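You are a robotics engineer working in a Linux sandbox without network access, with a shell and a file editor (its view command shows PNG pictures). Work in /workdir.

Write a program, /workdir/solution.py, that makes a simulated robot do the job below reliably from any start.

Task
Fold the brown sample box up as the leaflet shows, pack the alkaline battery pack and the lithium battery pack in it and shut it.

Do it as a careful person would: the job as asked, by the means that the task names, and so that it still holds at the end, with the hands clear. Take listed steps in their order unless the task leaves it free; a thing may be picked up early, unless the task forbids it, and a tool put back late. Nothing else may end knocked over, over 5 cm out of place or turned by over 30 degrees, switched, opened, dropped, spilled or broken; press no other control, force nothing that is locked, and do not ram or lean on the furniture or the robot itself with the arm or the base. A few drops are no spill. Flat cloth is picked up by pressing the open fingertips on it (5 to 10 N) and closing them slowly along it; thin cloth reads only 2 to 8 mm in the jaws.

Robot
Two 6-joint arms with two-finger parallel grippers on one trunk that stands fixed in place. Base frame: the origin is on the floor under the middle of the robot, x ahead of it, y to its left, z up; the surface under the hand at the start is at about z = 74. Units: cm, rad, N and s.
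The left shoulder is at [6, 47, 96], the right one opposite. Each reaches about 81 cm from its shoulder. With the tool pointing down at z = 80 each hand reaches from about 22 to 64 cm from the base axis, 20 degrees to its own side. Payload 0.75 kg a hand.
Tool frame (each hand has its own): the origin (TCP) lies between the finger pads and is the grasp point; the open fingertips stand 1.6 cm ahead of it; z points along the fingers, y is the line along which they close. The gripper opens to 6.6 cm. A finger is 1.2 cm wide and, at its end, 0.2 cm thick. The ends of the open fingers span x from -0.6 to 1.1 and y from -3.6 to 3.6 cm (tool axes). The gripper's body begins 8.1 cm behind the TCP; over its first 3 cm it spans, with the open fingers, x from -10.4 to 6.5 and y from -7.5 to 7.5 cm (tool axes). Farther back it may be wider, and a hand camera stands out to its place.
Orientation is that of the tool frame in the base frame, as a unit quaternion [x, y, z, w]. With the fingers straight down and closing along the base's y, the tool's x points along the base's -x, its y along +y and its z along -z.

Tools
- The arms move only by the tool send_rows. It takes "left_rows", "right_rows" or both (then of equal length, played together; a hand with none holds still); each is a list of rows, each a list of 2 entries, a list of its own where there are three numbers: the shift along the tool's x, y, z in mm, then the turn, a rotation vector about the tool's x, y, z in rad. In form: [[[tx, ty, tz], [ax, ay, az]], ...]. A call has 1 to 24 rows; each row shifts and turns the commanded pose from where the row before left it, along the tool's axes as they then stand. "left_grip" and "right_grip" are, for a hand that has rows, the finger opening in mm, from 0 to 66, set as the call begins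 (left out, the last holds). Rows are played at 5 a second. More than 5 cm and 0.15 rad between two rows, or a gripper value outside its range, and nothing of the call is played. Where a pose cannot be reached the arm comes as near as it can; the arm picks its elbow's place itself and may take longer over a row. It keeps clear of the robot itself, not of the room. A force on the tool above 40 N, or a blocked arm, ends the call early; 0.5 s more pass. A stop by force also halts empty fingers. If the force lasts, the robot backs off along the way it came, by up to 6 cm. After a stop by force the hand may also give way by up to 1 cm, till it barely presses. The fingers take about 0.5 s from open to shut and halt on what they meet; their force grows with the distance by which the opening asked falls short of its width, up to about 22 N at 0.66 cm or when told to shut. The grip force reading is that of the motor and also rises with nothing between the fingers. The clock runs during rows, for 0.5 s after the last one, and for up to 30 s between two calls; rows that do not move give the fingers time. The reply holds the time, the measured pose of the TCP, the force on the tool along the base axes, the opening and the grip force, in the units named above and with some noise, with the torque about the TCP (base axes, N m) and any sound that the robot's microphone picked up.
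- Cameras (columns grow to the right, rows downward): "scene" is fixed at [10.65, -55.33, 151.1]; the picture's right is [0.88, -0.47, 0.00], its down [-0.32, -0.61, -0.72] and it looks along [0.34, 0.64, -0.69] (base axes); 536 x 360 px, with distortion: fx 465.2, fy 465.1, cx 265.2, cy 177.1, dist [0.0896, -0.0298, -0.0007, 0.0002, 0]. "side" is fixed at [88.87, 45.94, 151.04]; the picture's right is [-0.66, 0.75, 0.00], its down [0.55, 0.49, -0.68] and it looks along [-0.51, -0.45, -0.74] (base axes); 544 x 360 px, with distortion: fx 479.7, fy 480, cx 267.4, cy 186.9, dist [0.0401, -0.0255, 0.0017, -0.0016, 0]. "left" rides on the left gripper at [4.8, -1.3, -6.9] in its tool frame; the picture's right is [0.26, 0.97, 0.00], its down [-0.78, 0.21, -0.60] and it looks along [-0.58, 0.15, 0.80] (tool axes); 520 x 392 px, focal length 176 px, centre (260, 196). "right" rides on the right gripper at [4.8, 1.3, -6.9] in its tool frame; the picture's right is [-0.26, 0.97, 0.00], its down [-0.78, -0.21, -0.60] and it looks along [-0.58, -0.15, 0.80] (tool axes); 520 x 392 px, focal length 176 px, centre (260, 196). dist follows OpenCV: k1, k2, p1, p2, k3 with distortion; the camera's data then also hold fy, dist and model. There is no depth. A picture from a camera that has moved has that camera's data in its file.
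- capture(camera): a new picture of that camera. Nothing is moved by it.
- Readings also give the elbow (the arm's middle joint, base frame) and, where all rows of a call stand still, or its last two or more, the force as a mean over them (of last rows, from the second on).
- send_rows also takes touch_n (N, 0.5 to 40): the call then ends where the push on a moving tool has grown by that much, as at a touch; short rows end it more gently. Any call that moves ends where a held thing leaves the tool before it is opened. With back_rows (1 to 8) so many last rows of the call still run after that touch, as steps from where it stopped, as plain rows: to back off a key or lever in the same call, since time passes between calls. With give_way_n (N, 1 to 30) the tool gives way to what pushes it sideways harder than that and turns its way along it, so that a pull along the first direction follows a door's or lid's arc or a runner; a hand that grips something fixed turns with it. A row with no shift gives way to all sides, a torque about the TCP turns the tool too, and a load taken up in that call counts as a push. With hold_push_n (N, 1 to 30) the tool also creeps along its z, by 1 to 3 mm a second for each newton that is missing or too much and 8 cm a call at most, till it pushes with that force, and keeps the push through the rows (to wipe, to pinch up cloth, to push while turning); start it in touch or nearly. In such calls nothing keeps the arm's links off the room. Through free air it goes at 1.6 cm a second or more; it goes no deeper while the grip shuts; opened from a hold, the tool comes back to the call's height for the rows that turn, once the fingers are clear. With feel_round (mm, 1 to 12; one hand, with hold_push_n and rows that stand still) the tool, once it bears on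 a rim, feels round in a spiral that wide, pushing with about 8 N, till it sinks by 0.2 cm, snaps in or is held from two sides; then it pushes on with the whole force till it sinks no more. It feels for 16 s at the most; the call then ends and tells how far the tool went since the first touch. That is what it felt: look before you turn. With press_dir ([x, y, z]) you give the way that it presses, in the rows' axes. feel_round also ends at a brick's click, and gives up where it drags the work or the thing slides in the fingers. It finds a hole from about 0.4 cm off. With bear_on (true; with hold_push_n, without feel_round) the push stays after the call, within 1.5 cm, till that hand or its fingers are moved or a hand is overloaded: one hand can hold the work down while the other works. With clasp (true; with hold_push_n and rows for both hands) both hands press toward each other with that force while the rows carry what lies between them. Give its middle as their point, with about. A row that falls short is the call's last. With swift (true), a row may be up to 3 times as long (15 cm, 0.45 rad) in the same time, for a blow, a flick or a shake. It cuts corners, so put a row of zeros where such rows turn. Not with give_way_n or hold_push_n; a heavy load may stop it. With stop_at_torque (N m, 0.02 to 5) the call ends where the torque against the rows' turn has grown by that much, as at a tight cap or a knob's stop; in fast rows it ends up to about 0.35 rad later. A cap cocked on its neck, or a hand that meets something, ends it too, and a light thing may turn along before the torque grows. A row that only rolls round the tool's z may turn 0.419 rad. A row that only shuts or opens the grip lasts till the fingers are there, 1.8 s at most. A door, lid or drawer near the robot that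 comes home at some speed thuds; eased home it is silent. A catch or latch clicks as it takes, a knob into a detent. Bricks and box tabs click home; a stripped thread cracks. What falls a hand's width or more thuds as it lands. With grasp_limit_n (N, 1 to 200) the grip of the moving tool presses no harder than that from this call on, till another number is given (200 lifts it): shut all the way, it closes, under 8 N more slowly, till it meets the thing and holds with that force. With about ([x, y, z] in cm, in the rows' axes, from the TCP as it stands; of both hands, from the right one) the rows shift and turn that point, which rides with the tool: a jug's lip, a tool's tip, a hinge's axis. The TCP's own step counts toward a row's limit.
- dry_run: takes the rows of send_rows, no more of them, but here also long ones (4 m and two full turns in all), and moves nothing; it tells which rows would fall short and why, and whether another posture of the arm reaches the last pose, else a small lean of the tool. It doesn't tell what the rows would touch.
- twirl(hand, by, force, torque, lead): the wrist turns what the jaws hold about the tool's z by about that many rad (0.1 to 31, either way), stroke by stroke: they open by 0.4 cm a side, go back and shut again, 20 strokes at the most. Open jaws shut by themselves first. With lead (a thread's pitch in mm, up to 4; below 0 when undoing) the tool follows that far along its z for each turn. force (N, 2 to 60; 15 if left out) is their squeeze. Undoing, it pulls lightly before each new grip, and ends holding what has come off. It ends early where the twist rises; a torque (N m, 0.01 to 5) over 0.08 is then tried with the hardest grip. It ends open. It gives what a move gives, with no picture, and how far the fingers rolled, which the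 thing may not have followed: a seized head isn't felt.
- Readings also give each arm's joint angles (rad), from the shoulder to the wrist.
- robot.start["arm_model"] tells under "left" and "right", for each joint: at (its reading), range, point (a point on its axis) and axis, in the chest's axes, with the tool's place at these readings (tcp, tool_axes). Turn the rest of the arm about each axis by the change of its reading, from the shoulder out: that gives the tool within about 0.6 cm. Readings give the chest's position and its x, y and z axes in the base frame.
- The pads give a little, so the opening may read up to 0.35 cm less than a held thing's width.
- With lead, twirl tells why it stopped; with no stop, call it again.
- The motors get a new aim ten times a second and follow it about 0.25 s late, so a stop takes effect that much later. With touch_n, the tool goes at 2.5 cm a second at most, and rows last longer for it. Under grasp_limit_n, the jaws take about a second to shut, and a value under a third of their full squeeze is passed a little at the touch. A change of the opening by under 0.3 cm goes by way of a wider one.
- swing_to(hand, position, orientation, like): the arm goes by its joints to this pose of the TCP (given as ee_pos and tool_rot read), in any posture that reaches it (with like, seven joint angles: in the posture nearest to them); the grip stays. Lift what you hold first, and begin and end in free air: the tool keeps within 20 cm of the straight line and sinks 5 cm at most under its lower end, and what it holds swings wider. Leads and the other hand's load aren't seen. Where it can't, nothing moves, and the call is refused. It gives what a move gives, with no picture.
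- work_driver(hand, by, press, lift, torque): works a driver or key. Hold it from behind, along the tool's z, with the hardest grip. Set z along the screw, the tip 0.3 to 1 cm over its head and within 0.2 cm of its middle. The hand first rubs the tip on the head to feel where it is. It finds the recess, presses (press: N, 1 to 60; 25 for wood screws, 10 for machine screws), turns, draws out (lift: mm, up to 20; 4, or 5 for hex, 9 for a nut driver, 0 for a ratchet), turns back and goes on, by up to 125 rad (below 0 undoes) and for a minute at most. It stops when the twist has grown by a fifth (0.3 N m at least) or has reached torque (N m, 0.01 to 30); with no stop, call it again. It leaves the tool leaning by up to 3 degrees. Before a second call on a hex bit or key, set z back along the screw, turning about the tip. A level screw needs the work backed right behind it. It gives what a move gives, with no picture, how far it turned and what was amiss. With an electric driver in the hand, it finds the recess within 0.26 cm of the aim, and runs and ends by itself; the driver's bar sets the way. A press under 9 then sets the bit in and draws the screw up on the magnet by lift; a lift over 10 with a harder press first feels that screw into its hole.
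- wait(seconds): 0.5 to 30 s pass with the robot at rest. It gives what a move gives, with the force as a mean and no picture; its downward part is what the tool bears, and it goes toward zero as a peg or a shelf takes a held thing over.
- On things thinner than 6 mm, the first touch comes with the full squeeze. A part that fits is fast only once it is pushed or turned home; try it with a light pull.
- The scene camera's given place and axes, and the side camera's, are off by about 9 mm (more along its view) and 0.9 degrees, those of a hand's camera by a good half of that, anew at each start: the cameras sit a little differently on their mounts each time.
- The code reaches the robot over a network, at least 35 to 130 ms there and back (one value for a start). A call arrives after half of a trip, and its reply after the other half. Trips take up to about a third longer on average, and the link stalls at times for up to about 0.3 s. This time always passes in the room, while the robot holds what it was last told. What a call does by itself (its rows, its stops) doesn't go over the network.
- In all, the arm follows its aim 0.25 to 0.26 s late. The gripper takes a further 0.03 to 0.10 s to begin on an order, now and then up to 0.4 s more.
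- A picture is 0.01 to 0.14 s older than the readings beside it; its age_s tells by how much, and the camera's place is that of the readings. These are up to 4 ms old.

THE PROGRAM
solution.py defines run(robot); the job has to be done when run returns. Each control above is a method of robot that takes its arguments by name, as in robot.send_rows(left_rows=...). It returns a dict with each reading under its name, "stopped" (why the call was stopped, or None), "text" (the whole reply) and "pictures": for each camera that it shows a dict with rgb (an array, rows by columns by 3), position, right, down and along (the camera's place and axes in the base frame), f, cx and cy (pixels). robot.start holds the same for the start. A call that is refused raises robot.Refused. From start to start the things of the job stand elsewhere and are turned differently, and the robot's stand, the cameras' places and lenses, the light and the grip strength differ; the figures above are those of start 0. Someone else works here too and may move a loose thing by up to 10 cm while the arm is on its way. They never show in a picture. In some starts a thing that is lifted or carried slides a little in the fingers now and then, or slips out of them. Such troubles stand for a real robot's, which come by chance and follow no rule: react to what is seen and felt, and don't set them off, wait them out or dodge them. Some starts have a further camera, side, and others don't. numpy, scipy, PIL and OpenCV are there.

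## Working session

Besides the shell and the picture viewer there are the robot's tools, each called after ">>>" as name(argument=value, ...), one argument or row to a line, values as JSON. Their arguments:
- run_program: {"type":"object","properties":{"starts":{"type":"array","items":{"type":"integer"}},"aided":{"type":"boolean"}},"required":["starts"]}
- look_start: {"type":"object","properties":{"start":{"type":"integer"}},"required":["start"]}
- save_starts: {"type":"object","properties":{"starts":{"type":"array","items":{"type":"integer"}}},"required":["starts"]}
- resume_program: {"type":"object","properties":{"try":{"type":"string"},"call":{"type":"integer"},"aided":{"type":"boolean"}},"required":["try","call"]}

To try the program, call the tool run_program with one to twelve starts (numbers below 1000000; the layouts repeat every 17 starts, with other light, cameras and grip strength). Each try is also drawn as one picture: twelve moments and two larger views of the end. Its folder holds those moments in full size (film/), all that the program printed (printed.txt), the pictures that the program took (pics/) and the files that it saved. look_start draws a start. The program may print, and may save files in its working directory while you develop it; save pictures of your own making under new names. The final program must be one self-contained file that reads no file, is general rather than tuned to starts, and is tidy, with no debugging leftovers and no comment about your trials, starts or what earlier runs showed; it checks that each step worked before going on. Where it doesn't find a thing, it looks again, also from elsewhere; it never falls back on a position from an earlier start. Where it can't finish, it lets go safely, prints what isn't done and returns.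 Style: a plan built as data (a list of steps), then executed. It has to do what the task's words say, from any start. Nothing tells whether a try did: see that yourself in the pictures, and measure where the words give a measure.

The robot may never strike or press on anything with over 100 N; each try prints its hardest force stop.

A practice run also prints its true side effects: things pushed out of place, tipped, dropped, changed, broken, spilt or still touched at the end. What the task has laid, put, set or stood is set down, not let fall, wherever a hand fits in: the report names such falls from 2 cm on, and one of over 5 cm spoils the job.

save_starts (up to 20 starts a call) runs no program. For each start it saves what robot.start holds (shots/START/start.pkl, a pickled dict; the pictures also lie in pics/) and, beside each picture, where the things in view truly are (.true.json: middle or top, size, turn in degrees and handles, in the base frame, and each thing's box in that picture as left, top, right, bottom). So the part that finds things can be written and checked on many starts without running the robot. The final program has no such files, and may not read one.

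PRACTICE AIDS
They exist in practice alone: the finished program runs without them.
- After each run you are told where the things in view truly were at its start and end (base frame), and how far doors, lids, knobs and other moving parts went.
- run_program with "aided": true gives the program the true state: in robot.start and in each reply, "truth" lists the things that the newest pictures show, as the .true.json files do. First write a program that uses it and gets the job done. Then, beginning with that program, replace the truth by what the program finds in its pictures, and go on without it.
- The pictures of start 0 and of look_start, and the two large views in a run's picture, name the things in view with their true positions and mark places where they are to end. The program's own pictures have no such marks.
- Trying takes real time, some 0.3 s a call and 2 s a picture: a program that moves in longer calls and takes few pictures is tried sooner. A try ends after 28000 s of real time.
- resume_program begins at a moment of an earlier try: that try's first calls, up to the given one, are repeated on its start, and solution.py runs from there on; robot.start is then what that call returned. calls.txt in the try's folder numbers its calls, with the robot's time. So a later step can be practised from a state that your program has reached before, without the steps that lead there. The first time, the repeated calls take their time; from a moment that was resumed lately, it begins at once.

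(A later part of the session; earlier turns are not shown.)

>>> run_program(
  starts=[147,158,163,105,113,114,116,121,123,125,127,136],
  aided=false,
)

```text
start 147: the program ran to its end; ended at 1474 s after 681 calls; force stops 1, the hardest at 46 N; side effects: none; picture: runs/076_start147/film.png
truly, at the start (base frame, cm): brown sample box middle [41.4, -7.9, 74.1], turned 146.0 degrees; alkaline battery pack middle [35.6, 21.5, 74.9], turned 10.0 degrees; brown sample box inside top [41.3, -8.1, 74.3], turned 146.0 degrees; lithium battery pack middle [47.3, 12.8, 74.9], turned -179.0 degrees; brown sample box back wall middle [36.0, -15.8, 74.1], turned to -0.0 degrees (shut 90.0, open 0.0); brown sample box left back ear middle [44.3, -21.4, 74.1], turned to 0.0 degrees (shut 90.0, open 0.0); brown sample box left side middle [49.7, -13.6, 74.1], turned to 0.0 degrees (shut 90.0, open 0.0); brown sample box lid middle [30.9, -23.2, 74.1], turned to -0.0 degrees (shut 90.0, open 0.0); brown sample box right back ear middle [27.9, -10.1, 74.1], turned to 0.0 degrees (shut 90.0, open 0.0); brown sample box left lid wing middle [38.3, -28.5, 74.1], turned to 0.0 degrees (shut 90.0, open 0.0); brown sample box right side middle [33.2, -2.2, 74.1], turned to 0.0 degrees (shut 90.0, open 0.0); brown sample box right lid wing middle [23.3, -18.3, 74.1], turned to 0.0 degrees (shut 90.0, open 0.0); brown sample box front wall middle [46.8, -0.1, 74.1], turned to -0.0 degrees (shut 90.0, open 0.0); brown sample box left front ear middle [55.1, -5.7, 74.1], turned to 0.0 degrees (shut 90.0, open 0.0); brown sample box wall top middle [48.1, 1.7, 74.1], turned to 0.0 degrees (shut 90.0, open 0.0); brown sample box lid flap middle [26.1, -30.2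, 74.1], turned to 0.0 degrees (shut 90.0, open 0.0)
truly, at the end (base frame, cm): brown sample box middle [37.2, 2.6, 74.1], turned -176.0 degrees; alkaline battery pack middle [33.7, 2.4, 75.2], turned -85.0 degrees; brown sample box inside top [37.2, 2.4, 74.3], turned -176.0 degrees; lithium battery pack middle [40.4, 2.5, 75.2], turned 94.0 degrees; brown sample box wall top middle [36.6, 9.9, 77.8], turned to 91.4 degrees (shut 90.0, open 0.0); brown sample box front wall middle [36.6, 10.3, 76.0], turned to 89.2 degrees (shut 90.0, open 0.0); brown sample box inner wall middle [36.7, 9.6, 76.0], turned to 87.5 degrees (shut 90.0, open 0.0); brown sample box lid flap middle [36.7, 9.2, 75.7], turned to 86.5 degrees (shut 90.0, open 0.0); brown sample box back wall middle [37.7, -5.1, 76.0], turned to 89.1 degrees (shut 90.0, open 0.0); brown sample box right back ear middle [31.6, -5.1, 76.0], turned to 89.4 degrees (shut 90.0, open 0.0); brown sample box left back ear middle [43.7, -4.3, 76.0], turned to 89.4 degrees (shut 90.0, open 0.0); brown sample box lid middle [37.2, 2.0, 77.5], turned to 93.5 degrees (shut 90.0, open 0.0); brown sample box left side middle [45.3, 3.2, 76.0], turned to 89.3 degrees (shut 90.0, open 0.0); brown sample box left lid wing middle [44.9, 2.8, 76.1], turned to 88.4 degrees (shut 90.0, open 0.0); brown sample box right side middle [29.0, 2.0, 76.0], turned to 89.3 degrees (shut 90.0, open 0.0); brown sample box right lid wing middle [29.4, 1.7, 76.1], turned to 88.0 degrees (shut 90.0, open 0.0)
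truly, parts that move: brown sample box back wall turns from 90 (shut) to 0 (open) degrees: -0 at the start, -0.1 to 90.7 on the way, 89.1 at the end; brown sample box left back ear turns from 90 (shut) to 0 (open) degrees: 0 at the start, -26.2 to 150.9 on the way, 89.4 at the end; brown sample box left side turns from 90 (shut) to 0 (open) degrees: 0 at the start, 0 to 145.4 on the way, 89.3 at the end; brown sample box lid turns from 90 (shut) to 0 (open) degrees: -0 at the start, -8.9 to 93.5 on the way, 93.5 at the end; brown sample box right back ear turns from 90 (shut) to 0 (open) degrees: 0 at the start, -51.2 to 157 on the way, 89.4 at the end; brown sample box left lid wing turns from 90 (shut) to 0 (open) degrees: 0 at the start, 0 to 150.8 on the way, 88.4 at the end; brown sample box right side turns from 90 (shut) to 0 (open) degrees: 0 at the start, 0 to 152.4 on the way, 89.3 at the end; brown sample box right lid wing turns from 90 (shut) to 0 (open) degrees: 0 at the start, 0 to 149.3 on the way, 88 at the end
roll the inner wall over the ears till its tabs click: a move was stopped: stopped in row 10 (left hand): the force on the tool passed its limit at 46 N (the readings are from after the stop); the commanded pose is now the measured one
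The box is folded, packed and shut.

start 158: the program ran to its end; ended at 1189 s after 569 calls; force stops 0; side effects: none; picture: runs/076_start158/film.png
truly, at the start (base frame, cm): brown sample box middle [33.8, -14.9, 74.1], turned 1.0 degrees; alkaline battery pack middle [31.4, 23.9, 74.9], turned -98.0 degrees; brown sample box inside top [33.8, -14.7, 74.3], turned 1.0 degrees; lithium battery pack middle [45.2, 20.2, 74.9], turned -84.0 degrees; brown sample box right front ear middle [43.9, -24.4, 74.1], turned to 0.0 degrees (shut 90.0, open 0.0); brown sample box front wall middle [33.9, -24.4, 74.1], turned to -0.0 degrees (shut 90.0, open 0.0); brown sample box wall top middle [33.9, -26.6, 74.1], turned to 0.0 degrees (shut 90.0, open 0.0); brown sample box right side middle [43.8, -14.8, 74.1], turned to 0.0 degrees (shut 90.0, open 0.0); brown sample box inner wall middle [33.9, -28.8, 74.1], turned to 0.0 degrees (shut 90.0, open 0.0); brown sample box left front ear middle [23.9, -24.6, 74.1], turned to 0.0 degrees (shut 90.0, open 0.0); brown sample box right back ear middle [43.6, -5.3, 74.1], turned to 0.0 degrees (shut 90.0, open 0.0); brown sample box left side middle [23.7, -15.0, 74.1], turned to 0.0 degrees (shut 90.0, open 0.0); brown sample box back wall middle [33.6, -5.4, 74.1], turned to -0.0 degrees (shut 90.0, open 0.0); box leaflet middle [64.9, -12.3, 87.3], turned -91.0 degrees; brown sample box lid flap middle [33.4, 12.2, 74.1], turned to 0.0 degrees (shut 90.0, open 0.0); brown sample box left back ear middle [23.6, -5.6, 74.1], turned to 0.0 degrees (shut 90.0, open 0.0)
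truly, at the end (base frame, cm): brown sample box middle [38.4, -1.1, 74.1], turned 3.0 degrees; alkaline battery pack middle [35.3, -1.0, 75.2], turned -87.0 degrees; brown sample box inside top [38.4, -1.0, 74.3], turned 3.0 degrees; lithium battery pack middle [41.9, -0.7, 75.2], turned 94.0 degrees; brown sample box wall top middle [38.8, -8.5, 77.8], turned to 90.3 degrees (shut 90.0, open 0.0); brown sample box front wall middle [38.8, -8.8, 76.0], turned to 89.2 degrees (shut 90.0, open 0.0); brown sample box inner wall middle [38.8, -8.1, 76.0], turned to 89.8 degrees (shut 90.0, open 0.0); brown sample box lid flap middle [38.8, -7.8, 75.7], turned to 84.8 degrees (shut 90.0, open 0.0); brown sample box back wall middle [38.0, 6.5, 76.0], turned to 89.0 degrees (shut 90.0, open 0.0); brown sample box left back ear middle [32.0, 5.9, 76.0], turned to 89.4 degrees (shut 90.0, open 0.0); brown sample box right back ear middle [44.1, 6.5, 76.0], turned to 89.4 degrees (shut 90.0, open 0.0); brown sample box lid middle [38.4, -0.6, 77.5], turned to 93.7 degrees (shut 90.0, open 0.0); brown sample box right side middle [46.6, -0.7, 76.0], turned to 89.3 degrees (shut 90.0, open 0.0); brown sample box right lid wing middle [46.1, -0.4, 76.1], turned to 87.8 degrees (shut 90.0, open 0.0); brown sample box left side middle [30.3, -1.6, 76.0], turned to 89.3 degrees (shut 90.0, open 0.0); brown sample box left lid wing middle [30.7, -1.2, 76.1], turned to 87.9 degrees (shut 90.0, open 0.0)
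truly, parts that move: brown sample box right front ear turns from 90 (shut) to 0 (open) degrees: 0 at the start, -31.5 to 150.3 on the way, 89.4 at the end; brown sample box front wall turns from 90 (shut) to 0 (open) degrees: -0 at the start, -0.1 to 90.9 on the way, 89.2 at the end; brown sample box wall top turns from 90 (shut) to 0 (open) degrees: 0 at the start, 0 to 97.4 on the way, 90.3 at the end; brown sample box right side turns from 90 (shut) to 0 (open) degrees: 0 at the start, 0 to 147.4 on the way, 89.3 at the end; brown sample box inner wall turns from 90 (shut) to 0 (open) degrees: 0 at the start, 0 to 108.1 on the way, 89.8 at the end; brown sample box left front ear turns from 90 (shut) to 0 (open) degrees: 0 at the start, -34.4 to 151.8 on the way, 89.4 at the end; brown sample box right back ear turns from 90 (shut) to 0 (open) degrees: 0 at the start, -31.4 to 150.2 on the way, 89.4 at the end; brown sample box left side turns from 90 (shut) to 0 (open) degrees: 0 at the start, 0 to 148 on the way, 89.3 at the end
The box is folded, packed and shut.

start 163: the program ran to its end; ended at 1297 s after 576 calls; force stops 1, the hardest at 43 N; side effects: none; picture: runs/076_start163/film.png
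truly, at the start (base frame, cm): brown sample box middle [47.3, -8.8, 74.1], turned 168.0 degrees; alkaline battery pack middle [44.6, 17.8, 74.9], turned 105.0 degrees; brown sample box inside top [47.2, -9.0, 74.3], turned 168.0 degrees; lithium battery pack middle [58.3, 11.2, 74.9], turned -176.0 degrees; brown sample box right back ear middle [35.6, -16.0, 74.1], turned to 0.0 degrees (shut 90.0, open 0.0); brown sample box back wall middle [45.3, -18.1, 74.1], turned to -0.0 degrees (shut 90.0, open 0.0); brown sample box right lid wing middle [34.5, -25.3, 74.1], turned to 0.0 degrees (shut 90.0, open 0.0); brown sample box right side middle [37.5, -6.7, 74.1], turned to 0.0 degrees (shut 90.0, open 0.0); brown sample box lid middle [43.5, -26.9, 74.1], turned to -0.0 degrees (shut 90.0, open 0.0); brown sample box left back ear middle [55.1, -20.1, 74.1], turned to 0.0 degrees (shut 90.0, open 0.0); brown sample box left lid wing middle [52.3, -29.0, 74.1], turned to 0.0 degrees (shut 90.0, open 0.0); brown sample box lid flap middle [41.7, -35.3, 74.1], turned to 0.0 degrees (shut 90.0, open 0.0); brown sample box right front ear middle [39.5, 2.7, 74.1], turned to 0.0 degrees (shut 90.0, open 0.0); brown sample box left side middle [57.1, -10.8, 74.1], turned to 0.0 degrees (shut 90.0, open 0.0); brown sample box front wall middle [49.2, 0.5, 74.1], turned to -0.0 degrees (shut 90.0, open 0.0); brown sample box wall top middle [49.7, 2.7, 74.1], turned to 0.0 degrees (shut 90.0, open 0.0)
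truly, at the end (base frame, cm): brown sample box middle [37.7, 1.4, 74.1], turned -173.0 degrees; alkaline battery pack middle [34.2, 0.4, 75.2], turned 98.0 degrees; brown sample box inside top [37.7, 1.2, 74.3], turned -173.0 degrees; lithium battery pack middle [40.8, 1.2, 75.2], turned -83.0 degrees; brown sample box wall top middle [36.8, 8.7, 77.8], turned to 92.7 degrees (shut 90.0, open 0.0); brown sample box back wall middle [38.7, -6.3, 76.0], turned to 87.2 degrees (shut 90.0, open 0.0); brown sample box front wall middle [36.8, 9.0, 76.0], turned to 89.2 degrees (shut 90.0, open 0.0); brown sample box inner wall middle [36.9, 8.3, 76.0], turned to 86.2 degrees (shut 90.0, open 0.0); brown sample box left back ear middle [44.6, -5.2, 76.0], turned to 89.2 degrees (shut 90.0, open 0.0); brown sample box lid flap middle [36.9, 7.9, 75.8], turned to 84.1 degrees (shut 90.0, open 0.0); brown sample box right back ear middle [32.6, -6.6, 76.0], turned to 89.3 degrees (shut 90.0, open 0.0); brown sample box left front ear middle [42.7, 9.4, 76.0], turned to 89.4 degrees (shut 90.0, open 0.0); brown sample box right front ear middle [31.0, 8.0, 76.0], turned to 89.5 degrees (shut 90.0, open 0.0); brown sample box lid middle [37.8, 0.7, 77.5], turned to 95.2 degrees (shut 90.0, open 0.0); brown sample box left side middle [45.8, 2.4, 76.0], turned to 89.5 degrees (shut 90.0, open 0.0); brown sample box left lid wing middle [45.5, 1.9, 76.1], turned to 87.9 degrees (shut 90.0, open 0.0)
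truly, parts that move: brown sample box right back ear turns from 90 (shut) to 0 (open) degrees: 0 at the start, -45.9 to 147.5 on the way, 89.3 at the end; brown sample box back wall turns from 90 (shut) to 0 (open) degrees: -0 at the start, -0.9 to 90.7 on the way, 87.2 at the end; brown sample box right lid wing turns from 90 (shut) to 0 (open) degrees: 0 at the start, 0 to 147.8 on the way, 87.3 at the end; brown sample box right side turns from 90 (shut) to 0 (open) degrees: 0 at the start, 0 to 150.9 on the way, 90.1 at the end; brown sample box lid turns from 90 (shut) to 0 (open) degrees: -0 at the start, -16 to 95.2 on the way, 95.2 at the end; brown sample box left back ear turns from 90 (shut) to 0 (open) degrees: 0 at the start, -34.8 to 155.8 on the way, 89.2 at the end; brown sample box left lid wing turns from 90 (shut) to 0 (open) degrees: 0 at the start, 0 to 148.8 on the way, 87.9 at the end; brown sample box lid flap turns from 90 (shut) to 0 (open) degrees: 0 at the start, -43.9 to 111.1 on the way, 84.1 at the end
roll the inner wall over the ears till its tabs click: a move was stopped: stopped in row 9 (left hand): the force on the tool passed its limit at 43 N (the readings are from after the stop); the commanded pose is now the measured one
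The box is folded, packed and shut.

start 105: the program ran to its end; ended at 1114 s after 532 calls; force stops 0; side effects: none; picture: runs/076_start105/film.png
truly, at the start (base frame, cm): brown sample box middle [41.1, -12.2, 74.1], turned 157.0 degrees; alkaline battery pack middle [34.0, 19.9, 74.9], turned 176.0 degrees; brown sample box inside top [41.0, -12.3, 74.3], turned 157.0 degrees; lithium battery pack middle [51.3, 19.6, 74.9], turned 74.0 degrees; brown sample box right side middle [31.9, -8.3, 74.1], turned to 0.0 degrees (shut 90.0, open 0.0); brown sample box right back ear middle [28.3, -17.0, 74.1], turned to 0.0 degrees (shut 90.0, open 0.0); brown sample box back wall middle [37.4, -20.9, 74.1], turned to -0.0 degrees (shut 90.0, open 0.0); brown sample box right front ear middle [35.6, 0.6, 74.1], turned to 0.0 degrees (shut 90.0, open 0.0); brown sample box front wall middle [44.8, -3.4, 74.1], turned to -0.0 degrees (shut 90.0, open 0.0); brown sample box wall top middle [45.6, -1.3, 74.1], turned to 0.0 degrees (shut 90.0, open 0.0); brown sample box right lid wing middle [25.5, -26.0, 74.1], turned to 0.0 degrees (shut 90.0, open 0.0); brown sample box inner wall middle [46.5, 0.6, 74.1], turned to 0.0 degrees (shut 90.0, open 0.0); brown sample box left side middle [50.4, -16.0, 74.1], turned to 0.0 degrees (shut 90.0, open 0.0); brown sample box lid middle [34.0, -29.2, 74.1], turned to -0.0 degrees (shut 90.0, open 0.0); brown sample box left back ear middle [46.7, -24.7, 74.1], turned to 0.0 degrees (shut 90.0, open 0.0); brown sample box left front ear middle [54.0, -7.2, 74.1], turned to 0.0 degrees (shut 90.0, open 0.0)
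truly, at the end (base frame, cm): brown sample box middle [37.9, 0.7, 74.1], turned -179.0 degrees; alkaline battery pack middle [34.5, -0.1, 75.2], turned 91.0 degrees; brown sample box inside top [37.9, 0.5, 74.3], turned -179.0 degrees; lithium battery pack middle [41.3, -0.1, 75.2], turned 92.0 degrees; brown sample box wall top middle [37.7, 8.1, 77.8], turned to 92.4 degrees (shut 90.0, open 0.0); brown sample box back wall middle [38.0, -7.1, 76.0], turned to 86.1 degrees (shut 90.0, open 0.0); brown sample box front wall middle [37.7, 8.4, 76.0], turned to 89.2 degrees (shut 90.0, open 0.0); brown sample box inner wall middle [37.8, 7.7, 76.0], turned to 86.5 degrees (shut 90.0, open 0.0); brown sample box lid flap middle [37.8, 7.2, 75.9], turned to 83.0 degrees (shut 90.0, open 0.0); brown sample box right back ear middle [32.0, -6.8, 76.0], turned to 89.2 degrees (shut 90.0, open 0.0); brown sample box lid middle [37.9, 0.0, 77.6], turned to 96.0 degrees (shut 90.0, open 0.0); brown sample box right side middle [29.7, 0.5, 76.0], turned to 90.2 degrees (shut 90.0, open 0.0); brown sample box right lid wing middle [30.1, 0.0, 76.2], turned to 87.3 degrees (shut 90.0, open 0.0); brown sample box left side middle [46.1, 0.9, 76.0], turned to 89.5 degrees (shut 90.0, open 0.0); brown sample box left lid wing middle [45.6, 0.3, 76.2], turned to 88.1 degrees (shut 90.0, open 0.0); box leaflet middle [65.1, -9.2, 87.3], turned -92.0 degrees
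truly, parts that move: brown sample box right side turns from 90 (shut) to 0 (open) degrees: 0 at the start, 0 to 154.2 on the way, 90.2 at the end; brown sample box right back ear turns from 90 (shut) to 0 (open) degrees: 0 at the start, -57.8 to 151.9 on the way, 89.2 at the end; brown sample box back wall turns from 90 (shut) to 0 (open) degrees: -0 at the start, -1 to 90.7 on the way, 86.1 at the end; brown sample box right front ear turns from 90 (shut) to 0 (open) degrees: 0 at the start, -57.8 to 155.1 on the way, 89.5 at the end; brown sample box front wall turns from 90 (shut) to 0 (open) degrees: -0 at the start, -0.1 to 90.2 on the way, 89.2 at the end; brown sample box wall top turns from 90 (shut) to 0 (open) degrees: 0 at the start, 0 to 98.6 on the way, 92.4 at the end; brown sample box right lid wing turns from 90 (shut) to 0 (open) degrees: 0 at the start, -2.4 to 148 on the way, 87.3 at the end; brown sample box inner wall turns from 90 (shut) to 0 (open) degrees: 0 at the start, 0 to 108.1 on the way, 86.5 at the end
The box is folded, packed and shut.

start 113: the program ran to its end; ended at 1351 s after 621 calls; force stops 1, the hardest at 40 N; side effects: none; picture: runs/076_start113/film.png
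truly, at the start (base frame, cm): brown sample box middle [41.4, -7.9, 74.1], turned 146.0 degrees; alkaline battery pack middle [35.6, 21.5, 74.9], turned 10.0 degrees; brown sample box inside top [41.3, -8.0, 74.3], turned 146.0 degrees; lithium battery pack middle [47.3, 12.8, 74.9], turned -179.0 degrees; brown sample box back wall middle [36.0, -15.8, 74.1], turned to -0.0 degrees (shut 90.0, open 0.0); brown sample box right front ear middle [38.6, 5.7, 74.1], turned to 0.0 degrees (shut 90.0, open 0.0); brown sample box right back ear middle [27.9, -10.0, 74.1], turned to 0.0 degrees (shut 90.0, open 0.0); brown sample box right side middle [33.2, -2.2, 74.1], turned to 0.0 degrees (shut 90.0, open 0.0); brown sample box lid middle [31.0, -23.2, 74.1], turned to -0.0 degrees (shut 90.0, open 0.0); brown sample box right lid wing middle [23.3, -18.3, 74.1], turned to 0.0 degrees (shut 90.0, open 0.0); brown sample box left back ear middle [44.3, -21.3, 74.1], turned to 0.0 degrees (shut 90.0, open 0.0); brown sample box inner wall middle [49.3, 3.5, 74.1], turned to 0.0 degrees (shut 90.0, open 0.0); brown sample box wall top middle [48.1, 1.8, 74.1], turned to 0.0 degrees (shut 90.0, open 0.0); brown sample box left side middle [49.7, -13.6, 74.1], turned to 0.0 degrees (shut 90.0, open 0.0); brown sample box front wall middle [46.8, 0.0, 74.1], turned to -0.0 degrees (shut 90.0, open 0.0); brown sample box left lid wing middle [38.3, -28.5, 74.1], turned to 0.0 degrees (shut 90.0, open 0.0)
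truly, at the end (base frame, cm): brown sample box middle [37.8, 0.7, 74.1], turned -178.0 degrees; alkaline battery pack middle [34.5, 0.6, 75.2], turned -87.0 degrees; brown sample box inside top [37.8, 0.5, 74.3], turned -178.0 degrees; lithium battery pack middle [40.8, 0.3, 75.2], turned -87.0 degrees; brown sample box lid flap middle [38.3, -9.9, 92.0], turned to 59.4 degrees (shut 90.0, open 0.0); brown sample box lid middle [38.3, -10.2, 84.1], turned to 33.8 degrees (shut 90.0, open 0.0); brown sample box left lid wing middle [46.0, -8.5, 84.5], turned to 86.8 degrees (shut 90.0, open 0.0); brown sample box right lid wing middle [30.5, -9.2, 84.5], turned to 86.9 degrees (shut 90.0, open 0.0); brown sample box wall top middle [37.5, 8.1, 77.8], turned to 89.7 degrees (shut 90.0, open 0.0); brown sample box front wall middle [37.5, 8.4, 76.0], turned to 89.2 degrees (shut 90.0, open 0.0); brown sample box inner wall middle [37.5, 7.7, 76.0], turned to 89.2 degrees (shut 90.0, open 0.0); brown sample box back wall middle [38.2, -8.2, 75.6], turned to 49.5 degrees (shut 90.0, open 0.0); brown sample box left back ear middle [44.2, -6.4, 76.0], turned to 90.0 degrees (shut 90.0, open 0.0); brown sample box right back ear middle [32.1, -6.9, 76.0], turned to 89.1 degrees (shut 90.0, open 0.0); brown sample box right side middle [29.7, 0.4, 76.0], turned to 89.1 degrees (shut 90.0, open 0.0); brown sample box left side middle [46.0, 1.0, 76.0], turned to 88.8 degrees (shut 90.0, open 0.0)
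truly, parts that move: brown sample box back wall turns from 90 (shut) to 0 (open) degrees: -0 at the start, -0.1 to 90.7 on the way, 49.5 at the end; brown sample box right front ear turns from 90 (shut) to 0 (open) degrees: 0 at the start, -66.4 to 154.6 on the way, 89.4 at the end; brown sample box right back ear turns from 90 (shut) to 0 (open) degrees: 0 at the start, -66.4 to 152.3 on the way, 89.1 at the end; brown sample box right side turns from 90 (shut) to 0 (open) degrees: 0 at the start, 0 to 156.9 on the way, 89.1 at the end; brown sample box lid turns from 90 (shut) to 0 (open) degrees: -0 at the start, -17.5 to 64.8 on the way, 33.8 at the end; brown sample box right lid wing turns from 90 (shut) to 0 (open) degrees: 0 at the start, 0 to 147.2 on the way, 86.9 at the end; brown sample box left back ear turns from 90 (shut) to 0 (open) degrees: 0 at the start, -34.9 to 155.1 on the way, 90 at the end; brown sample box inner wall turns from 90 (shut) to 0 (open) degrees: 0 at the start, 0 to 110.8 on the way, 89.2 at the end
fold the flap: a move was stopped: stopped in row 4 (left hand): the force on the tool passed its limit at 40 N (the readings are from after the stop); the commanded pose is now the measured one
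Stopped: 4 attempts were in vain. Not done: shut the lid and tuck its flap in; press the lid home.

start 114: the program ran to its end; ended at 1113 s after 528 calls; force stops 0; side effects: none; picture: runs/076_start114/film.png
truly, at the start (base frame, cm): brown sample box middle [42.1, -7.4, 74.1], turned 150.0 degrees; alkaline battery pack middle [33.9, 17.1, 74.9], turned 36.0 degrees; brown sample box inside top [42.0, -7.6, 74.3], turned 150.0 degrees; lithium battery pack middle [49.0, 21.0, 74.9], turned 166.0 degrees; brown sample box right back ear middle [28.7, -10.6, 74.1], turned to 0.0 degrees (shut 90.0, open 0.0); brown sample box back wall middle [37.4, -15.7, 74.1], turned to -0.0 degrees (shut 90.0, open 0.0); brown sample box right side middle [33.4, -2.4, 74.1], turned to 0.0 degrees (shut 90.0, open 0.0); brown sample box right lid wing middle [24.9, -19.2, 74.1], turned to 0.0 degrees (shut 90.0, open 0.0); brown sample box lid middle [32.9, -23.5, 74.1], turned to 0.0 degrees (shut 90.0, open 0.0); brown sample box left back ear middle [46.0, -20.6, 74.1], turned to 0.0 degrees (shut 90.0, open 0.0); brown sample box left side middle [50.8, -12.4, 74.1], turned to 0.0 degrees (shut 90.0, open 0.0); brown sample box front wall middle [46.9, 0.8, 74.1], turned to -0.0 degrees (shut 90.0, open 0.0); brown sample box right front ear middle [38.2, 5.9, 74.1], turned to 0.0 degrees (shut 90.0, open 0.0); brown sample box left lid wing middle [40.6, -28.2, 74.1], turned to 0.0 degrees (shut 90.0, open 0.0); brown sample box wall top middle [47.9, 2.7, 74.1], turned to 0.0 degrees (shut 90.0, open 0.0); brown sample box lid flap middle [28.6, -30.9, 74.1], turned to 0.0 degrees (shut 90.0, open 0.0)
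truly, at the end (base frame, cm): brown sample box middle [38.5, 0.6, 74.1], turned -178.0 degrees; alkaline battery pack middle [35.1, 0.2, 75.2], turned -86.0 degrees; brown sample box inside top [38.5, 0.4, 74.3], turned -178.0 degrees; lithium battery pack middle [41.9, 0.1, 75.2], turned -87.0 degrees; brown sample box wall top middle [38.3, 7.9, 77.8], turned to 90.1 degrees (shut 90.0, open 0.0); brown sample box back wall middle [38.8, -7.1, 76.0], turned to 88.8 degrees (shut 90.0, open 0.0); brown sample box front wall middle [38.3, 8.2, 76.0], turned to 89.2 degrees (shut 90.0, open 0.0); brown sample box inner wall middle [38.3, 7.5, 76.0], turned to 88.8 degrees (shut 90.0, open 0.0); brown sample box lid flap middle [38.3, 7.1, 75.7], turned to 86.2 degrees (shut 90.0, open 0.0); brown sample box left back ear middle [44.8, -6.6, 76.0], turned to 89.4 degrees (shut 90.0, open 0.0); brown sample box right front ear middle [32.4, 7.7, 76.0], turned to 89.4 degrees (shut 90.0, open 0.0); brown sample box left front ear middle [44.2, 8.1, 76.0], turned to 89.4 degrees (shut 90.0, open 0.0); brown sample box right back ear middle [32.7, -7.0, 76.0], turned to 89.4 degrees (shut 90.0, open 0.0); brown sample box lid middle [38.5, 0.0, 77.5], turned to 93.8 degrees (shut 90.0, open 0.0); brown sample box right side middle [30.4, 0.3, 76.0], turned to 89.3 degrees (shut 90.0, open 0.0); brown sample box right lid wing middle [30.8, -0.1, 76.1], turned to 87.0 degrees (shut 90.0, open 0.0)
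truly, parts that move: brown sample box right back ear turns from 90 (shut) to 0 (open) degrees: 0 at the start, -44.5 to 154.8 on the way, 89.4 at the end; brown sample box back wall turns from 90 (shut) to 0 (open) degrees: -0 at the start, -0.9 to 90.7 on the way, 88.8 at the end; brown sample box right side turns from 90 (shut) to 0 (open) degrees: 0 at the start, 0 to 150.5 on the way, 89.3 at the end; brown sample box right lid wing turns from 90 (shut) to 0 (open) degrees: 0 at the start, -0.9 to 146 on the way, 87 at the end; brown sample box lid turns from 90 (shut) to 0 (open) degrees: 0 at the start, -17.2 to 93.8 on the way, 93.8 at the end; brown sample box left back ear turns from 90 (shut) to 0 (open) degrees: 0 at the start, -33.5 to 151.3 on the way, 89.4 at the end; brown sample box left side turns from 90 (shut) to 0 (open) degrees: 0 at the start, 0 to 147.8 on the way, 89.3 at the end; brown sample box front wall turns from 90 (shut) to 0 (open) degrees: -0 at the start, -0.1 to 90.9 on the way, 89.2 at the end
The box is folded, packed and shut.

start 116: the program ran to its end; ended at 1268 s after 590 calls; force stops 1, the hardest at 44 N; side effects: none; picture: runs/076_start116/film.png
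truly, at the start (base frame, cm): brown sample box middle [43.9, -6.1, 74.1], turned -163.0 degrees; alkaline battery pack middle [42.9, 31.2, 74.9], turned -132.0 degrees; brown sample box inside top [43.9, -6.2, 74.3], turned -163.0 degrees; lithium battery pack middle [38.2, 16.3, 74.9], turned -77.0 degrees; brown sample box right side middle [34.3, -9.1, 74.1], turned to 0.0 degrees (shut 90.0, open 0.0); brown sample box right front ear middle [31.5, 0.1, 74.1], turned to 0.0 degrees (shut 90.0, open 0.0); brown sample box right back ear middle [37.2, -18.1, 74.1], turned to 0.0 degrees (shut 90.0, open 0.0); brown sample box front wall middle [41.0, 3.0, 74.1], turned to -0.0 degrees (shut 90.0, open 0.0); brown sample box wall top middle [40.4, 5.1, 74.1], turned to 0.0 degrees (shut 90.0, open 0.0); brown sample box back wall middle [46.7, -15.2, 74.1], turned to -0.0 degrees (shut 90.0, open 0.0); brown sample box inner wall middle [39.7, 7.2, 74.1], turned to 0.0 degrees (shut 90.0, open 0.0); brown sample box left side middle [53.4, -3.1, 74.1], turned to 0.0 degrees (shut 90.0, open 0.0); brown sample box left front ear middle [50.5, 6.1, 74.1], turned to 0.0 degrees (shut 90.0, open 0.0); brown sample box right lid wing middle [40.9, -26.7, 74.1], turned to 0.0 degrees (shut 90.0, open 0.0); brown sample box left back ear middle [56.2, -12.1, 74.1], turned to 0.0 degrees (shut 90.0, open 0.0); brown sample box lid middle [49.4, -23.7, 74.1], turned to -0.0 degrees (shut 90.0, open 0.0)
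truly, at the end (base frame, cm): brown sample box middle [37.5, 1.0, 74.1], turned -177.0 degrees; alkaline battery pack middle [34.5, 0.4, 75.2], turned 93.0 degrees; brown sample box inside top [37.5, 0.8, 74.3], turned -177.0 degrees; lithium battery pack middle [41.1, 0.7, 75.2], turned -87.0 degrees; brown sample box wall top middle [37.1, 8.4, 77.8], turned to 92.6 degrees (shut 90.0, open 0.0); brown sample box back wall middle [37.9, -6.8, 76.0], turned to 86.2 degrees (shut 90.0, open 0.0); brown sample box front wall middle [37.1, 8.7, 76.0], turned to 89.2 degrees (shut 90.0, open 0.0); brown sample box inner wall middle [37.2, 8.0, 76.0], turned to 86.3 degrees (shut 90.0, open 0.0); brown sample box lid flap middle [37.2, 7.5, 75.8], turned to 82.7 degrees (shut 90.0, open 0.0); brown sample box left back ear middle [43.9, -6.0, 76.0], turned to 89.2 degrees (shut 90.0, open 0.0); brown sample box right front ear middle [31.3, 8.1, 76.0], turned to 89.5 degrees (shut 90.0, open 0.0); brown sample box lid middle [37.5, 0.3, 77.5], turned to 96.4 degrees (shut 90.0, open 0.0); brown sample box left side middle [45.7, 1.4, 76.0], turned to 89.7 degrees (shut 90.0, open 0.0); brown sample box left lid wing middle [45.3, 0.9, 76.1], turned to 88.5 degrees (shut 90.0, open 0.0); brown sample box right side middle [29.4, 0.6, 76.0], turned to 89.8 degrees (shut 90.0, open 0.0); brown sample box right lid wing middle [29.8, 0.1, 76.1], turned to 87.3 degrees (shut 90.0, open 0.0)
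truly, parts that move: brown sample box right side turns from 90 (shut) to 0 (open) degrees: 0 at the start, 0 to 154.1 on the way, 89.8 at the end; brown sample box right front ear turns from 90 (shut) to 0 (open) degrees: 0 at the start, -57.6 to 155 on the way, 89.5 at the end; brown sample box right back ear turns from 90 (shut) to 0 (open) degrees: 0 at the start, -57.5 to 152.6 on the way, 89.2 at the end; brown sample box front wall turns from 90 (shut) to 0 (open) degrees: -0 at the start, -0.2 to 90.9 on the way, 89.2 at the end; brown sample box wall top turns from 90 (shut) to 0 (open) degrees: 0 at the start, 0 to 98.5 on the way, 92.6 at the end; brown sample box back wall turns from 90 (shut) to 0 (open) degrees: -0 at the start, -0.1 to 90.7 on the way, 86.2 at the end; brown sample box inner wall turns from 90 (shut) to 0 (open) degrees: 0 at the start, 0 to 108.1 on the way, 86.3 at the end; brown sample box left side turns from 90 (shut) to 0 (open) degrees: 0 at the start, -0.1 to 155.6 on the way, 89.7 at the end
roll the inner wall over the ears till its tabs click: a move was stopped: stopped in row 8 (left hand): the force on the tool passed its limit at 44 N (the readings are from after the stop); the commanded pose is now the measured one
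The box is folded, packed and shut.

start 121: the program ran to its end; ended at 1229 s after 581 calls; force stops 1, the hardest at 40 N; side effects: none; picture: runs/076_start121/film.png
truly, at the start (base frame, cm): brown sample box middle [42.9, -11.7, 74.1], turned 178.0 degrees; alkaline battery pack middle [36.4, 9.3, 74.9], turned -173.0 degrees; brown sample box inside top [42.9, -11.9, 74.3], turned 178.0 degrees; lithium battery pack middle [54.0, 10.8, 74.9], turned 22.0 degrees; brown sample box back wall middle [42.5, -21.2, 74.1], turned to -0.0 degrees (shut 90.0, open 0.0); brown sample box right back ear middle [32.5, -20.7, 74.1], turned to 0.0 degrees (shut 90.0, open 0.0); brown sample box right side middle [32.9, -11.3, 74.1], turned to 0.0 degrees (shut 90.0, open 0.0); brown sample box lid middle [42.1, -30.2, 74.1], turned to -0.0 degrees (shut 90.0, open 0.0); brown sample box right lid wing middle [33.0, -30.1, 74.1], turned to 0.0 degrees (shut 90.0, open 0.0); brown sample box left back ear middle [52.5, -21.6, 74.1], turned to 0.0 degrees (shut 90.0, open 0.0); brown sample box front wall middle [43.3, -2.2, 74.1], turned to -0.0 degrees (shut 90.0, open 0.0); brown sample box left side middle [52.9, -12.1, 74.1], turned to 0.0 degrees (shut 90.0, open 0.0); brown sample box right front ear middle [33.3, -1.7, 74.1], turned to 0.0 degrees (shut 90.0, open 0.0); brown sample box wall top middle [43.4, 0.0, 74.1], turned to 0.0 degrees (shut 90.0, open 0.0); box leaflet middle [64.2, -18.7, 87.3], turned -94.0 degrees; brown sample box left lid wing middle [51.2, -30.9, 74.1], turned to 0.0 degrees (shut 90.0, open 0.0)
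truly, at the end (base frame, cm): brown sample box middle [37.2, 1.7, 74.1], turned -178.0 degrees; alkaline battery pack middle [33.4, 1.2, 75.2], turned 92.0 degrees; brown sample box inside top [37.2, 1.5, 74.3], turned -178.0 degrees; lithium battery pack middle [40.1, 1.6, 75.2], turned -88.0 degrees; brown sample box wall top middle [36.8, 9.0, 77.8], turned to 92.7 degrees (shut 90.0, open 0.0); brown sample box front wall middle [36.8, 9.4, 76.0], turned to 89.2 degrees (shut 90.0, open 0.0); brown sample box inner wall middle [36.9, 8.7, 76.0], turned to 86.2 degrees (shut 90.0, open 0.0); brown sample box lid flap middle [36.9, 8.2, 75.7], turned to 84.5 degrees (shut 90.0, open 0.0); brown sample box back wall middle [37.5, -6.0, 76.0], turned to 87.6 degrees (shut 90.0, open 0.0); brown sample box left back ear middle [43.5, -5.4, 76.0], turned to 89.3 degrees (shut 90.0, open 0.0); brown sample box lid middle [37.2, 1.0, 77.5], turned to 95.0 degrees (shut 90.0, open 0.0); brown sample box left side middle [45.3, 2.0, 76.0], turned to 89.5 degrees (shut 90.0, open 0.0); brown sample box right side middle [29.0, 1.3, 76.0], turned to 89.5 degrees (shut 90.0, open 0.0); brown sample box left lid wing middle [44.9, 1.6, 76.1], turned to 88.1 degrees (shut 90.0, open 0.0); brown sample box right lid wing middle [29.4, 0.9, 76.1], turned to 87.7 degrees (shut 90.0, open 0.0); box leaflet middle [64.2, -18.7, 87.3], turned -94.0 degrees
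truly, parts that move: brown sample box back wall turns from 90 (shut) to 0 (open) degrees: -0 at the start, -0.7 to 90.7 on the way, 87.6 at the end; brown sample box right back ear turns from 90 (shut) to 0 (open) degrees: 0 at the start, -56 to 154.3 on the way, 89.3 at the end; brown sample box right side turns from 90 (shut) to 0 (open) degrees: 0 at the start, 0 to 153.7 on the way, 89.5 at the end; brown sample box lid turns from 90 (shut) to 0 (open) degrees: -0 at the start, -10.7 to 95 on the way, 95 at the end; brown sample box right lid wing turns from 90 (shut) to 0 (open) degrees: 0 at the start, 0 to 148.9 on the way, 87.7 at the end; brown sample box left back ear turns from 90 (shut) to 0 (open) degrees: 0 at the start, -27.9 to 154.8 on the way, 89.3 at the end; brown sample box front wall turns from 90 (shut) to 0 (open) degrees: -0 at the start, -0.1 to 90.8 on the way, 89.2 at the end; brown sample box left side turns from 90 (shut) to 0 (open) degrees: 0 at the start, 0 to 146.2 on the way, 89.5 at the end
lift the far side off the table: a move was stopped: stopped in row 4 (left hand): the force on the tool passed its limit at 40 N (the readings are from after the stop); the commanded pose is now the measured one
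pack the lithium battery pack: a move was stopped: stopped in row 7 (left hand): the held thing left the tool; the commanded pose is now the measured one
The box is folded, packed and shut.

start 123: the program ran to its end; ended at 1128 s after 544 calls; force stops 0; side effects: none; picture: runs/076_start123/film.png
truly, at the start (base frame, cm): brown sample box middle [44.8, -20.5, 74.1], turned 179.0 degrees; alkaline battery pack middle [38.7, 22.7, 74.9], turned -105.0 degrees; brown sample box inside top [44.8, -20.7, 74.3], turned 179.0 degrees; lithium battery pack middle [35.2, 10.5, 74.9], turned 166.0 degrees; brown sample box back wall middle [44.7, -30.0, 74.1], turned to -0.0 degrees (shut 90.0, open 0.0); brown sample box right back ear middle [34.7, -29.8, 74.1], turned to 0.0 degrees (shut 90.0, open 0.0); brown sample box right side middle [34.8, -20.4, 74.1], turned to 0.0 degrees (shut 90.0, open 0.0); brown sample box left back ear middle [54.6, -30.0, 74.1], turned to 0.0 degrees (shut 90.0, open 0.0); brown sample box lid middle [44.6, -39.0, 74.1], turned to -0.0 degrees (shut 90.0, open 0.0); brown sample box left side middle [54.8, -20.6, 74.1], turned to 0.0 degrees (shut 90.0, open 0.0); brown sample box right lid wing middle [35.5, -39.2, 74.1], turned to 0.0 degrees (shut 90.0, open 0.0); brown sample box front wall middle [44.9, -11.0, 74.1], turned to -0.0 degrees (shut 90.0, open 0.0); brown sample box left lid wing middle [53.6, -39.4, 74.1], turned to 0.0 degrees (shut 90.0, open 0.0); brown sample box right front ear middle [34.9, -10.8, 74.1], turned to 0.0 degrees (shut 90.0, open 0.0); brown sample box wall top middle [44.9, -8.8, 74.1], turned to 0.0 degrees (shut 90.0, open 0.0); brown sample box left front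 ear middle [54.9, -11.0, 74.1], turned to 0.0 degrees (shut 90.0, open 0.0)
truly, at the end (base frame, cm): brown sample box middle [38.7, 2.5, 74.1], turned -178.0 degrees; alkaline battery pack middle [35.5, 2.2, 75.2], turned 91.0 degrees; brown sample box inside top [38.7, 2.4, 74.3], turned -178.0 degrees; lithium battery pack middle [42.1, 2.5, 75.2], turned 92.0 degrees; brown sample box wall top middle [38.4, 9.9, 77.8], turned to 91.7 degrees (shut 90.0, open 0.0); brown sample box front wall middle [38.4, 10.2, 76.0], turned to 89.2 degrees (shut 90.0, open 0.0); brown sample box inner wall middle [38.5, 9.5, 76.0], turned to 87.2 degrees (shut 90.0, open 0.0); brown sample box lid flap middle [38.5, 9.1, 75.7], turned to 86.8 degrees (shut 90.0, open 0.0); brown sample box back wall middle [38.9, -5.1, 76.0], turned to 89.4 degrees (shut 90.0, open 0.0); brown sample box right back ear middle [32.9, -5.0, 75.9], turned to 89.4 degrees (shut 90.0, open 0.0); brown sample box left back ear middle [44.9, -4.6, 76.0], turned to 89.4 degrees (shut 90.0, open 0.0); brown sample box lid middle [38.7, 2.0, 77.5], turned to 93.3 degrees (shut 90.0, open 0.0); brown sample box left lid wing middle [46.4, 2.4, 76.1], turned to 88.2 degrees (shut 90.0, open 0.0); brown sample box left side middle [46.8, 2.8, 76.0], turned to 89.2 degrees (shut 90.0, open 0.0); brown sample box right side middle [30.5, 2.3, 76.0], turned to 90.6 degrees (shut 90.0, open 0.0); brown sample box right lid wing middle [30.9, 2.0, 76.1], turned to 87.4 degrees (shut 90.0, open 0.0)
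truly, parts that move: brown sample box back wall turns from 90 (shut) to 0 (open) degrees: -0 at the start, -0.1 to 90.7 on the way, 89.4 at the end; brown sample box right back ear turns from 90 (shut) to 0 (open) degrees: 0 at the start, -46.9 to 153.8 on the way, 89.4 at the end; brown sample box right side turns from 90 (shut) to 0 (open) degrees: 0 at the start, 0 to 151.2 on the way, 90.6 at the end; brown sample box left back ear turns from 90 (shut) to 0 (open) degrees: 0 at the start, -32.9 to 149.3 on the way, 89.4 at the end; brown sample box lid turns from 90 (shut) to 0 (open) degrees: -0 at the start, -12.5 to 93.3 on the way, 93.3 at the end; brown sample box left side turns from 90 (shut) to 0 (open) degrees: 0 at the start, 0 to 147.7 on the way, 89.2 at the end; brown sample box right lid wing turns from 90 (shut) to 0 (open) degrees: 0 at the start, 0 to 148.1 on the way, 87.4 at the end; brown sample box front wall turns from 90 (shut) to 0 (open) degrees: -0 at the start, -0.1 to 90.7 on the way, 89.2 at the end
The box is folded, packed and shut.

start 125: the program ran to its end; ended at 1240 s after 575 calls; force stops 0; side effects: none; picture: runs/076_start125/film.png
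truly, at the start (base frame, cm): brown sample box middle [43.4, -2.2, 74.1], turned -176.0 degrees; alkaline battery pack middle [34.4, 30.0, 74.9], turned 106.0 degrees; brown sample box inside top [43.4, -2.4, 74.3], turned -176.0 degrees; lithium battery pack middle [49.7, 22.7, 74.9], turned 64.0 degrees; brown sample box inner wall middle [42.4, 11.6, 74.1], turned to 0.0 degrees (shut 90.0, open 0.0); brown sample box wall top middle [42.6, 9.5, 74.1], turned to 0.0 degrees (shut 90.0, open 0.0); brown sample box right front ear middle [32.8, 6.6, 74.1], turned to 0.0 degrees (shut 90.0, open 0.0); brown sample box front wall middle [42.7, 7.3, 74.1], turned to -0.0 degrees (shut 90.0, open 0.0); brown sample box right side middle [33.4, -2.9, 74.1], turned to 0.0 degrees (shut 90.0, open 0.0); brown sample box left front ear middle [52.7, 8.1, 74.1], turned to 0.0 degrees (shut 90.0, open 0.0); brown sample box right back ear middle [34.1, -12.4, 74.1], turned to 0.0 degrees (shut 90.0, open 0.0); brown sample box back wall middle [44.1, -11.7, 74.1], turned to -0.0 degrees (shut 90.0, open 0.0); brown sample box right lid wing middle [35.7, -21.6, 74.1], turned to 0.0 degrees (shut 90.0, open 0.0); brown sample box left side middle [53.4, -1.5, 74.1], turned to 0.0 degrees (shut 90.0, open 0.0); brown sample box lid middle [44.8, -20.7, 74.1], turned to -0.0 degrees (shut 90.0, open 0.0); yellow t-shirt middle [61.5, 41.9, 75.1], its own corners (two of the hem, then the upper outer ends) [[73.5, 44.3, 75.3], [73.3, 37.8, 74.9], [64.7, 34.9, 74.9], [64.8, 49.2, 75.1]], the middle of its top edge [74.0, 42.2, 74.8], 27% lying open
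truly, at the end (base frame, cm): brown sample box middle [38.0, 1.0, 74.1], turned -173.0 degrees; brown sample box inside top [38.1, 0.8, 74.3], turned -173.0 degrees; lithium battery pack middle [41.4, 0.8, 75.2], turned 97.0 degrees; brown sample box wall top middle [37.2, 8.3, 77.8], turned to 90.9 degrees (shut 90.0, open 0.0); brown sample box back wall middle [38.9, -6.8, 76.0], turned to 86.1 degrees (shut 90.0, open 0.0); brown sample box front wall middle [37.1, 8.6, 76.0], turned to 89.2 degrees (shut 90.0, open 0.0); brown sample box inner wall middle [37.2, 7.9, 76.0], turned to 88.0 degrees (shut 90.0, open 0.0); brown sample box lid flap middle [37.3, 7.4, 75.8], turned to 82.8 degrees (shut 90.0, open 0.0); brown sample box left back ear middle [44.9, -5.6, 76.0], turned to 89.2 degrees (shut 90.0, open 0.0); brown sample box right back ear middle [32.9, -7.0, 76.0], turned to 89.2 degrees (shut 90.0, open 0.0); brown sample box lid middle [38.1, 0.2, 77.5], turned to 96.2 degrees (shut 90.0, open 0.0); brown sample box right side middle [29.9, 0.0, 76.0], turned to 89.7 degrees (shut 90.0, open 0.0); brown sample box right lid wing middle [30.4, -0.5, 76.1], turned to 87.7 degrees (shut 90.0, open 0.0); brown sample box left side middle [46.1, 1.9, 76.0], turned to 89.7 degrees (shut 90.0, open 0.0); brown sample box left lid wing middle [45.8, 1.3, 76.1], turned to 88.3 degrees (shut 90.0, open 0.0); box leaflet middle [68.5, -14.2, 87.3], turned -89.0 degrees
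truly, parts that move: brown sample box inner wall turns from 90 (shut) to 0 (open) degrees: 0 at the start, 0 to 109.3 on the way, 88 at the end; brown sample box wall top turns from 90 (shut) to 0 (open) degrees: 0 at the start, 0 to 98.1 on the way, 90.9 at the end; brown sample box right front ear turns from 90 (shut) to 0 (open) degrees: 0 at the start, -49.4 to 154.7 on the way, 89.4 at the end; brown sample box front wall turns from 90 (shut) to 0 (open) degrees: -0 at the start, -0.1 to 90.9 on the way, 89.2 at the end; brown sample box right side turns from 90 (shut) to 0 (open) degrees: 0 at the start, 0 to 151.8 on the way, 89.7 at the end; brown sample box left front ear turns from 90 (shut) to 0 (open) degrees: 0 at the start, -28.4 to 160.6 on the way, 89.4 at the end; brown sample box right back ear turns from 90 (shut) to 0 (open) degrees: 0 at the start, -49.4 to 152.1 on the way, 89.2 at the end; brown sample box back wall turns from 90 (shut) to 0 (open) degrees: -0 at the start, -0.1 to 90.7 on the way, 86.1 at the end
move the packs out of the way: the fingers have missed the red pack
The box is folded, packed and shut.

start 127: the program ran to its end; ended at 1343 s after 633 calls; force stops 0; side effects: none; picture: runs/076_start127/film.png
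truly, at the start (base frame, cm): brown sample box middle [40.2, -19.0, 74.1], turned -177.0 degrees; alkaline battery pack middle [34.1, 10.8, 74.9], turned 12.0 degrees; brown sample box inside top [40.2, -19.2, 74.3], turned -177.0 degrees; lithium battery pack middle [58.9, 8.6, 74.9], turned -165.0 degrees; brown sample box right side middle [30.2, -19.6, 74.1], turned to 0.0 degrees (shut 90.0, open 0.0); brown sample box front wall middle [39.7, -9.5, 74.1], turned to -0.0 degrees (shut 90.0, open 0.0); brown sample box back wall middle [40.7, -28.6, 74.1], turned to -0.0 degrees (shut 90.0, open 0.0); brown sample box right front ear middle [29.7, -10.0, 74.1], turned to 0.0 degrees (shut 90.0, open 0.0); brown sample box wall top middle [39.5, -7.3, 74.1], turned to 0.0 degrees (shut 90.0, open 0.0); brown sample box right back ear middle [30.7, -29.0, 74.1], turned to 0.0 degrees (shut 90.0, open 0.0); brown sample box left side middle [50.2, -18.5, 74.1], turned to 0.0 degrees (shut 90.0, open 0.0); brown sample box inner wall middle [39.4, -5.2, 74.1], turned to 0.0 degrees (shut 90.0, open 0.0); brown sample box left front ear middle [49.6, -8.9, 74.1], turned to 0.0 degrees (shut 90.0, open 0.0); brown sample box left back ear middle [50.6, -27.9, 74.1], turned to 0.0 degrees (shut 90.0, open 0.0); brown sample box lid middle [41.2, -37.5, 74.1], turned to -0.0 degrees (shut 90.0, open 0.0); brown sample box right lid wing middle [32.1, -38.3, 74.1], turned to 0.0 degrees (shut 90.0, open 0.0)
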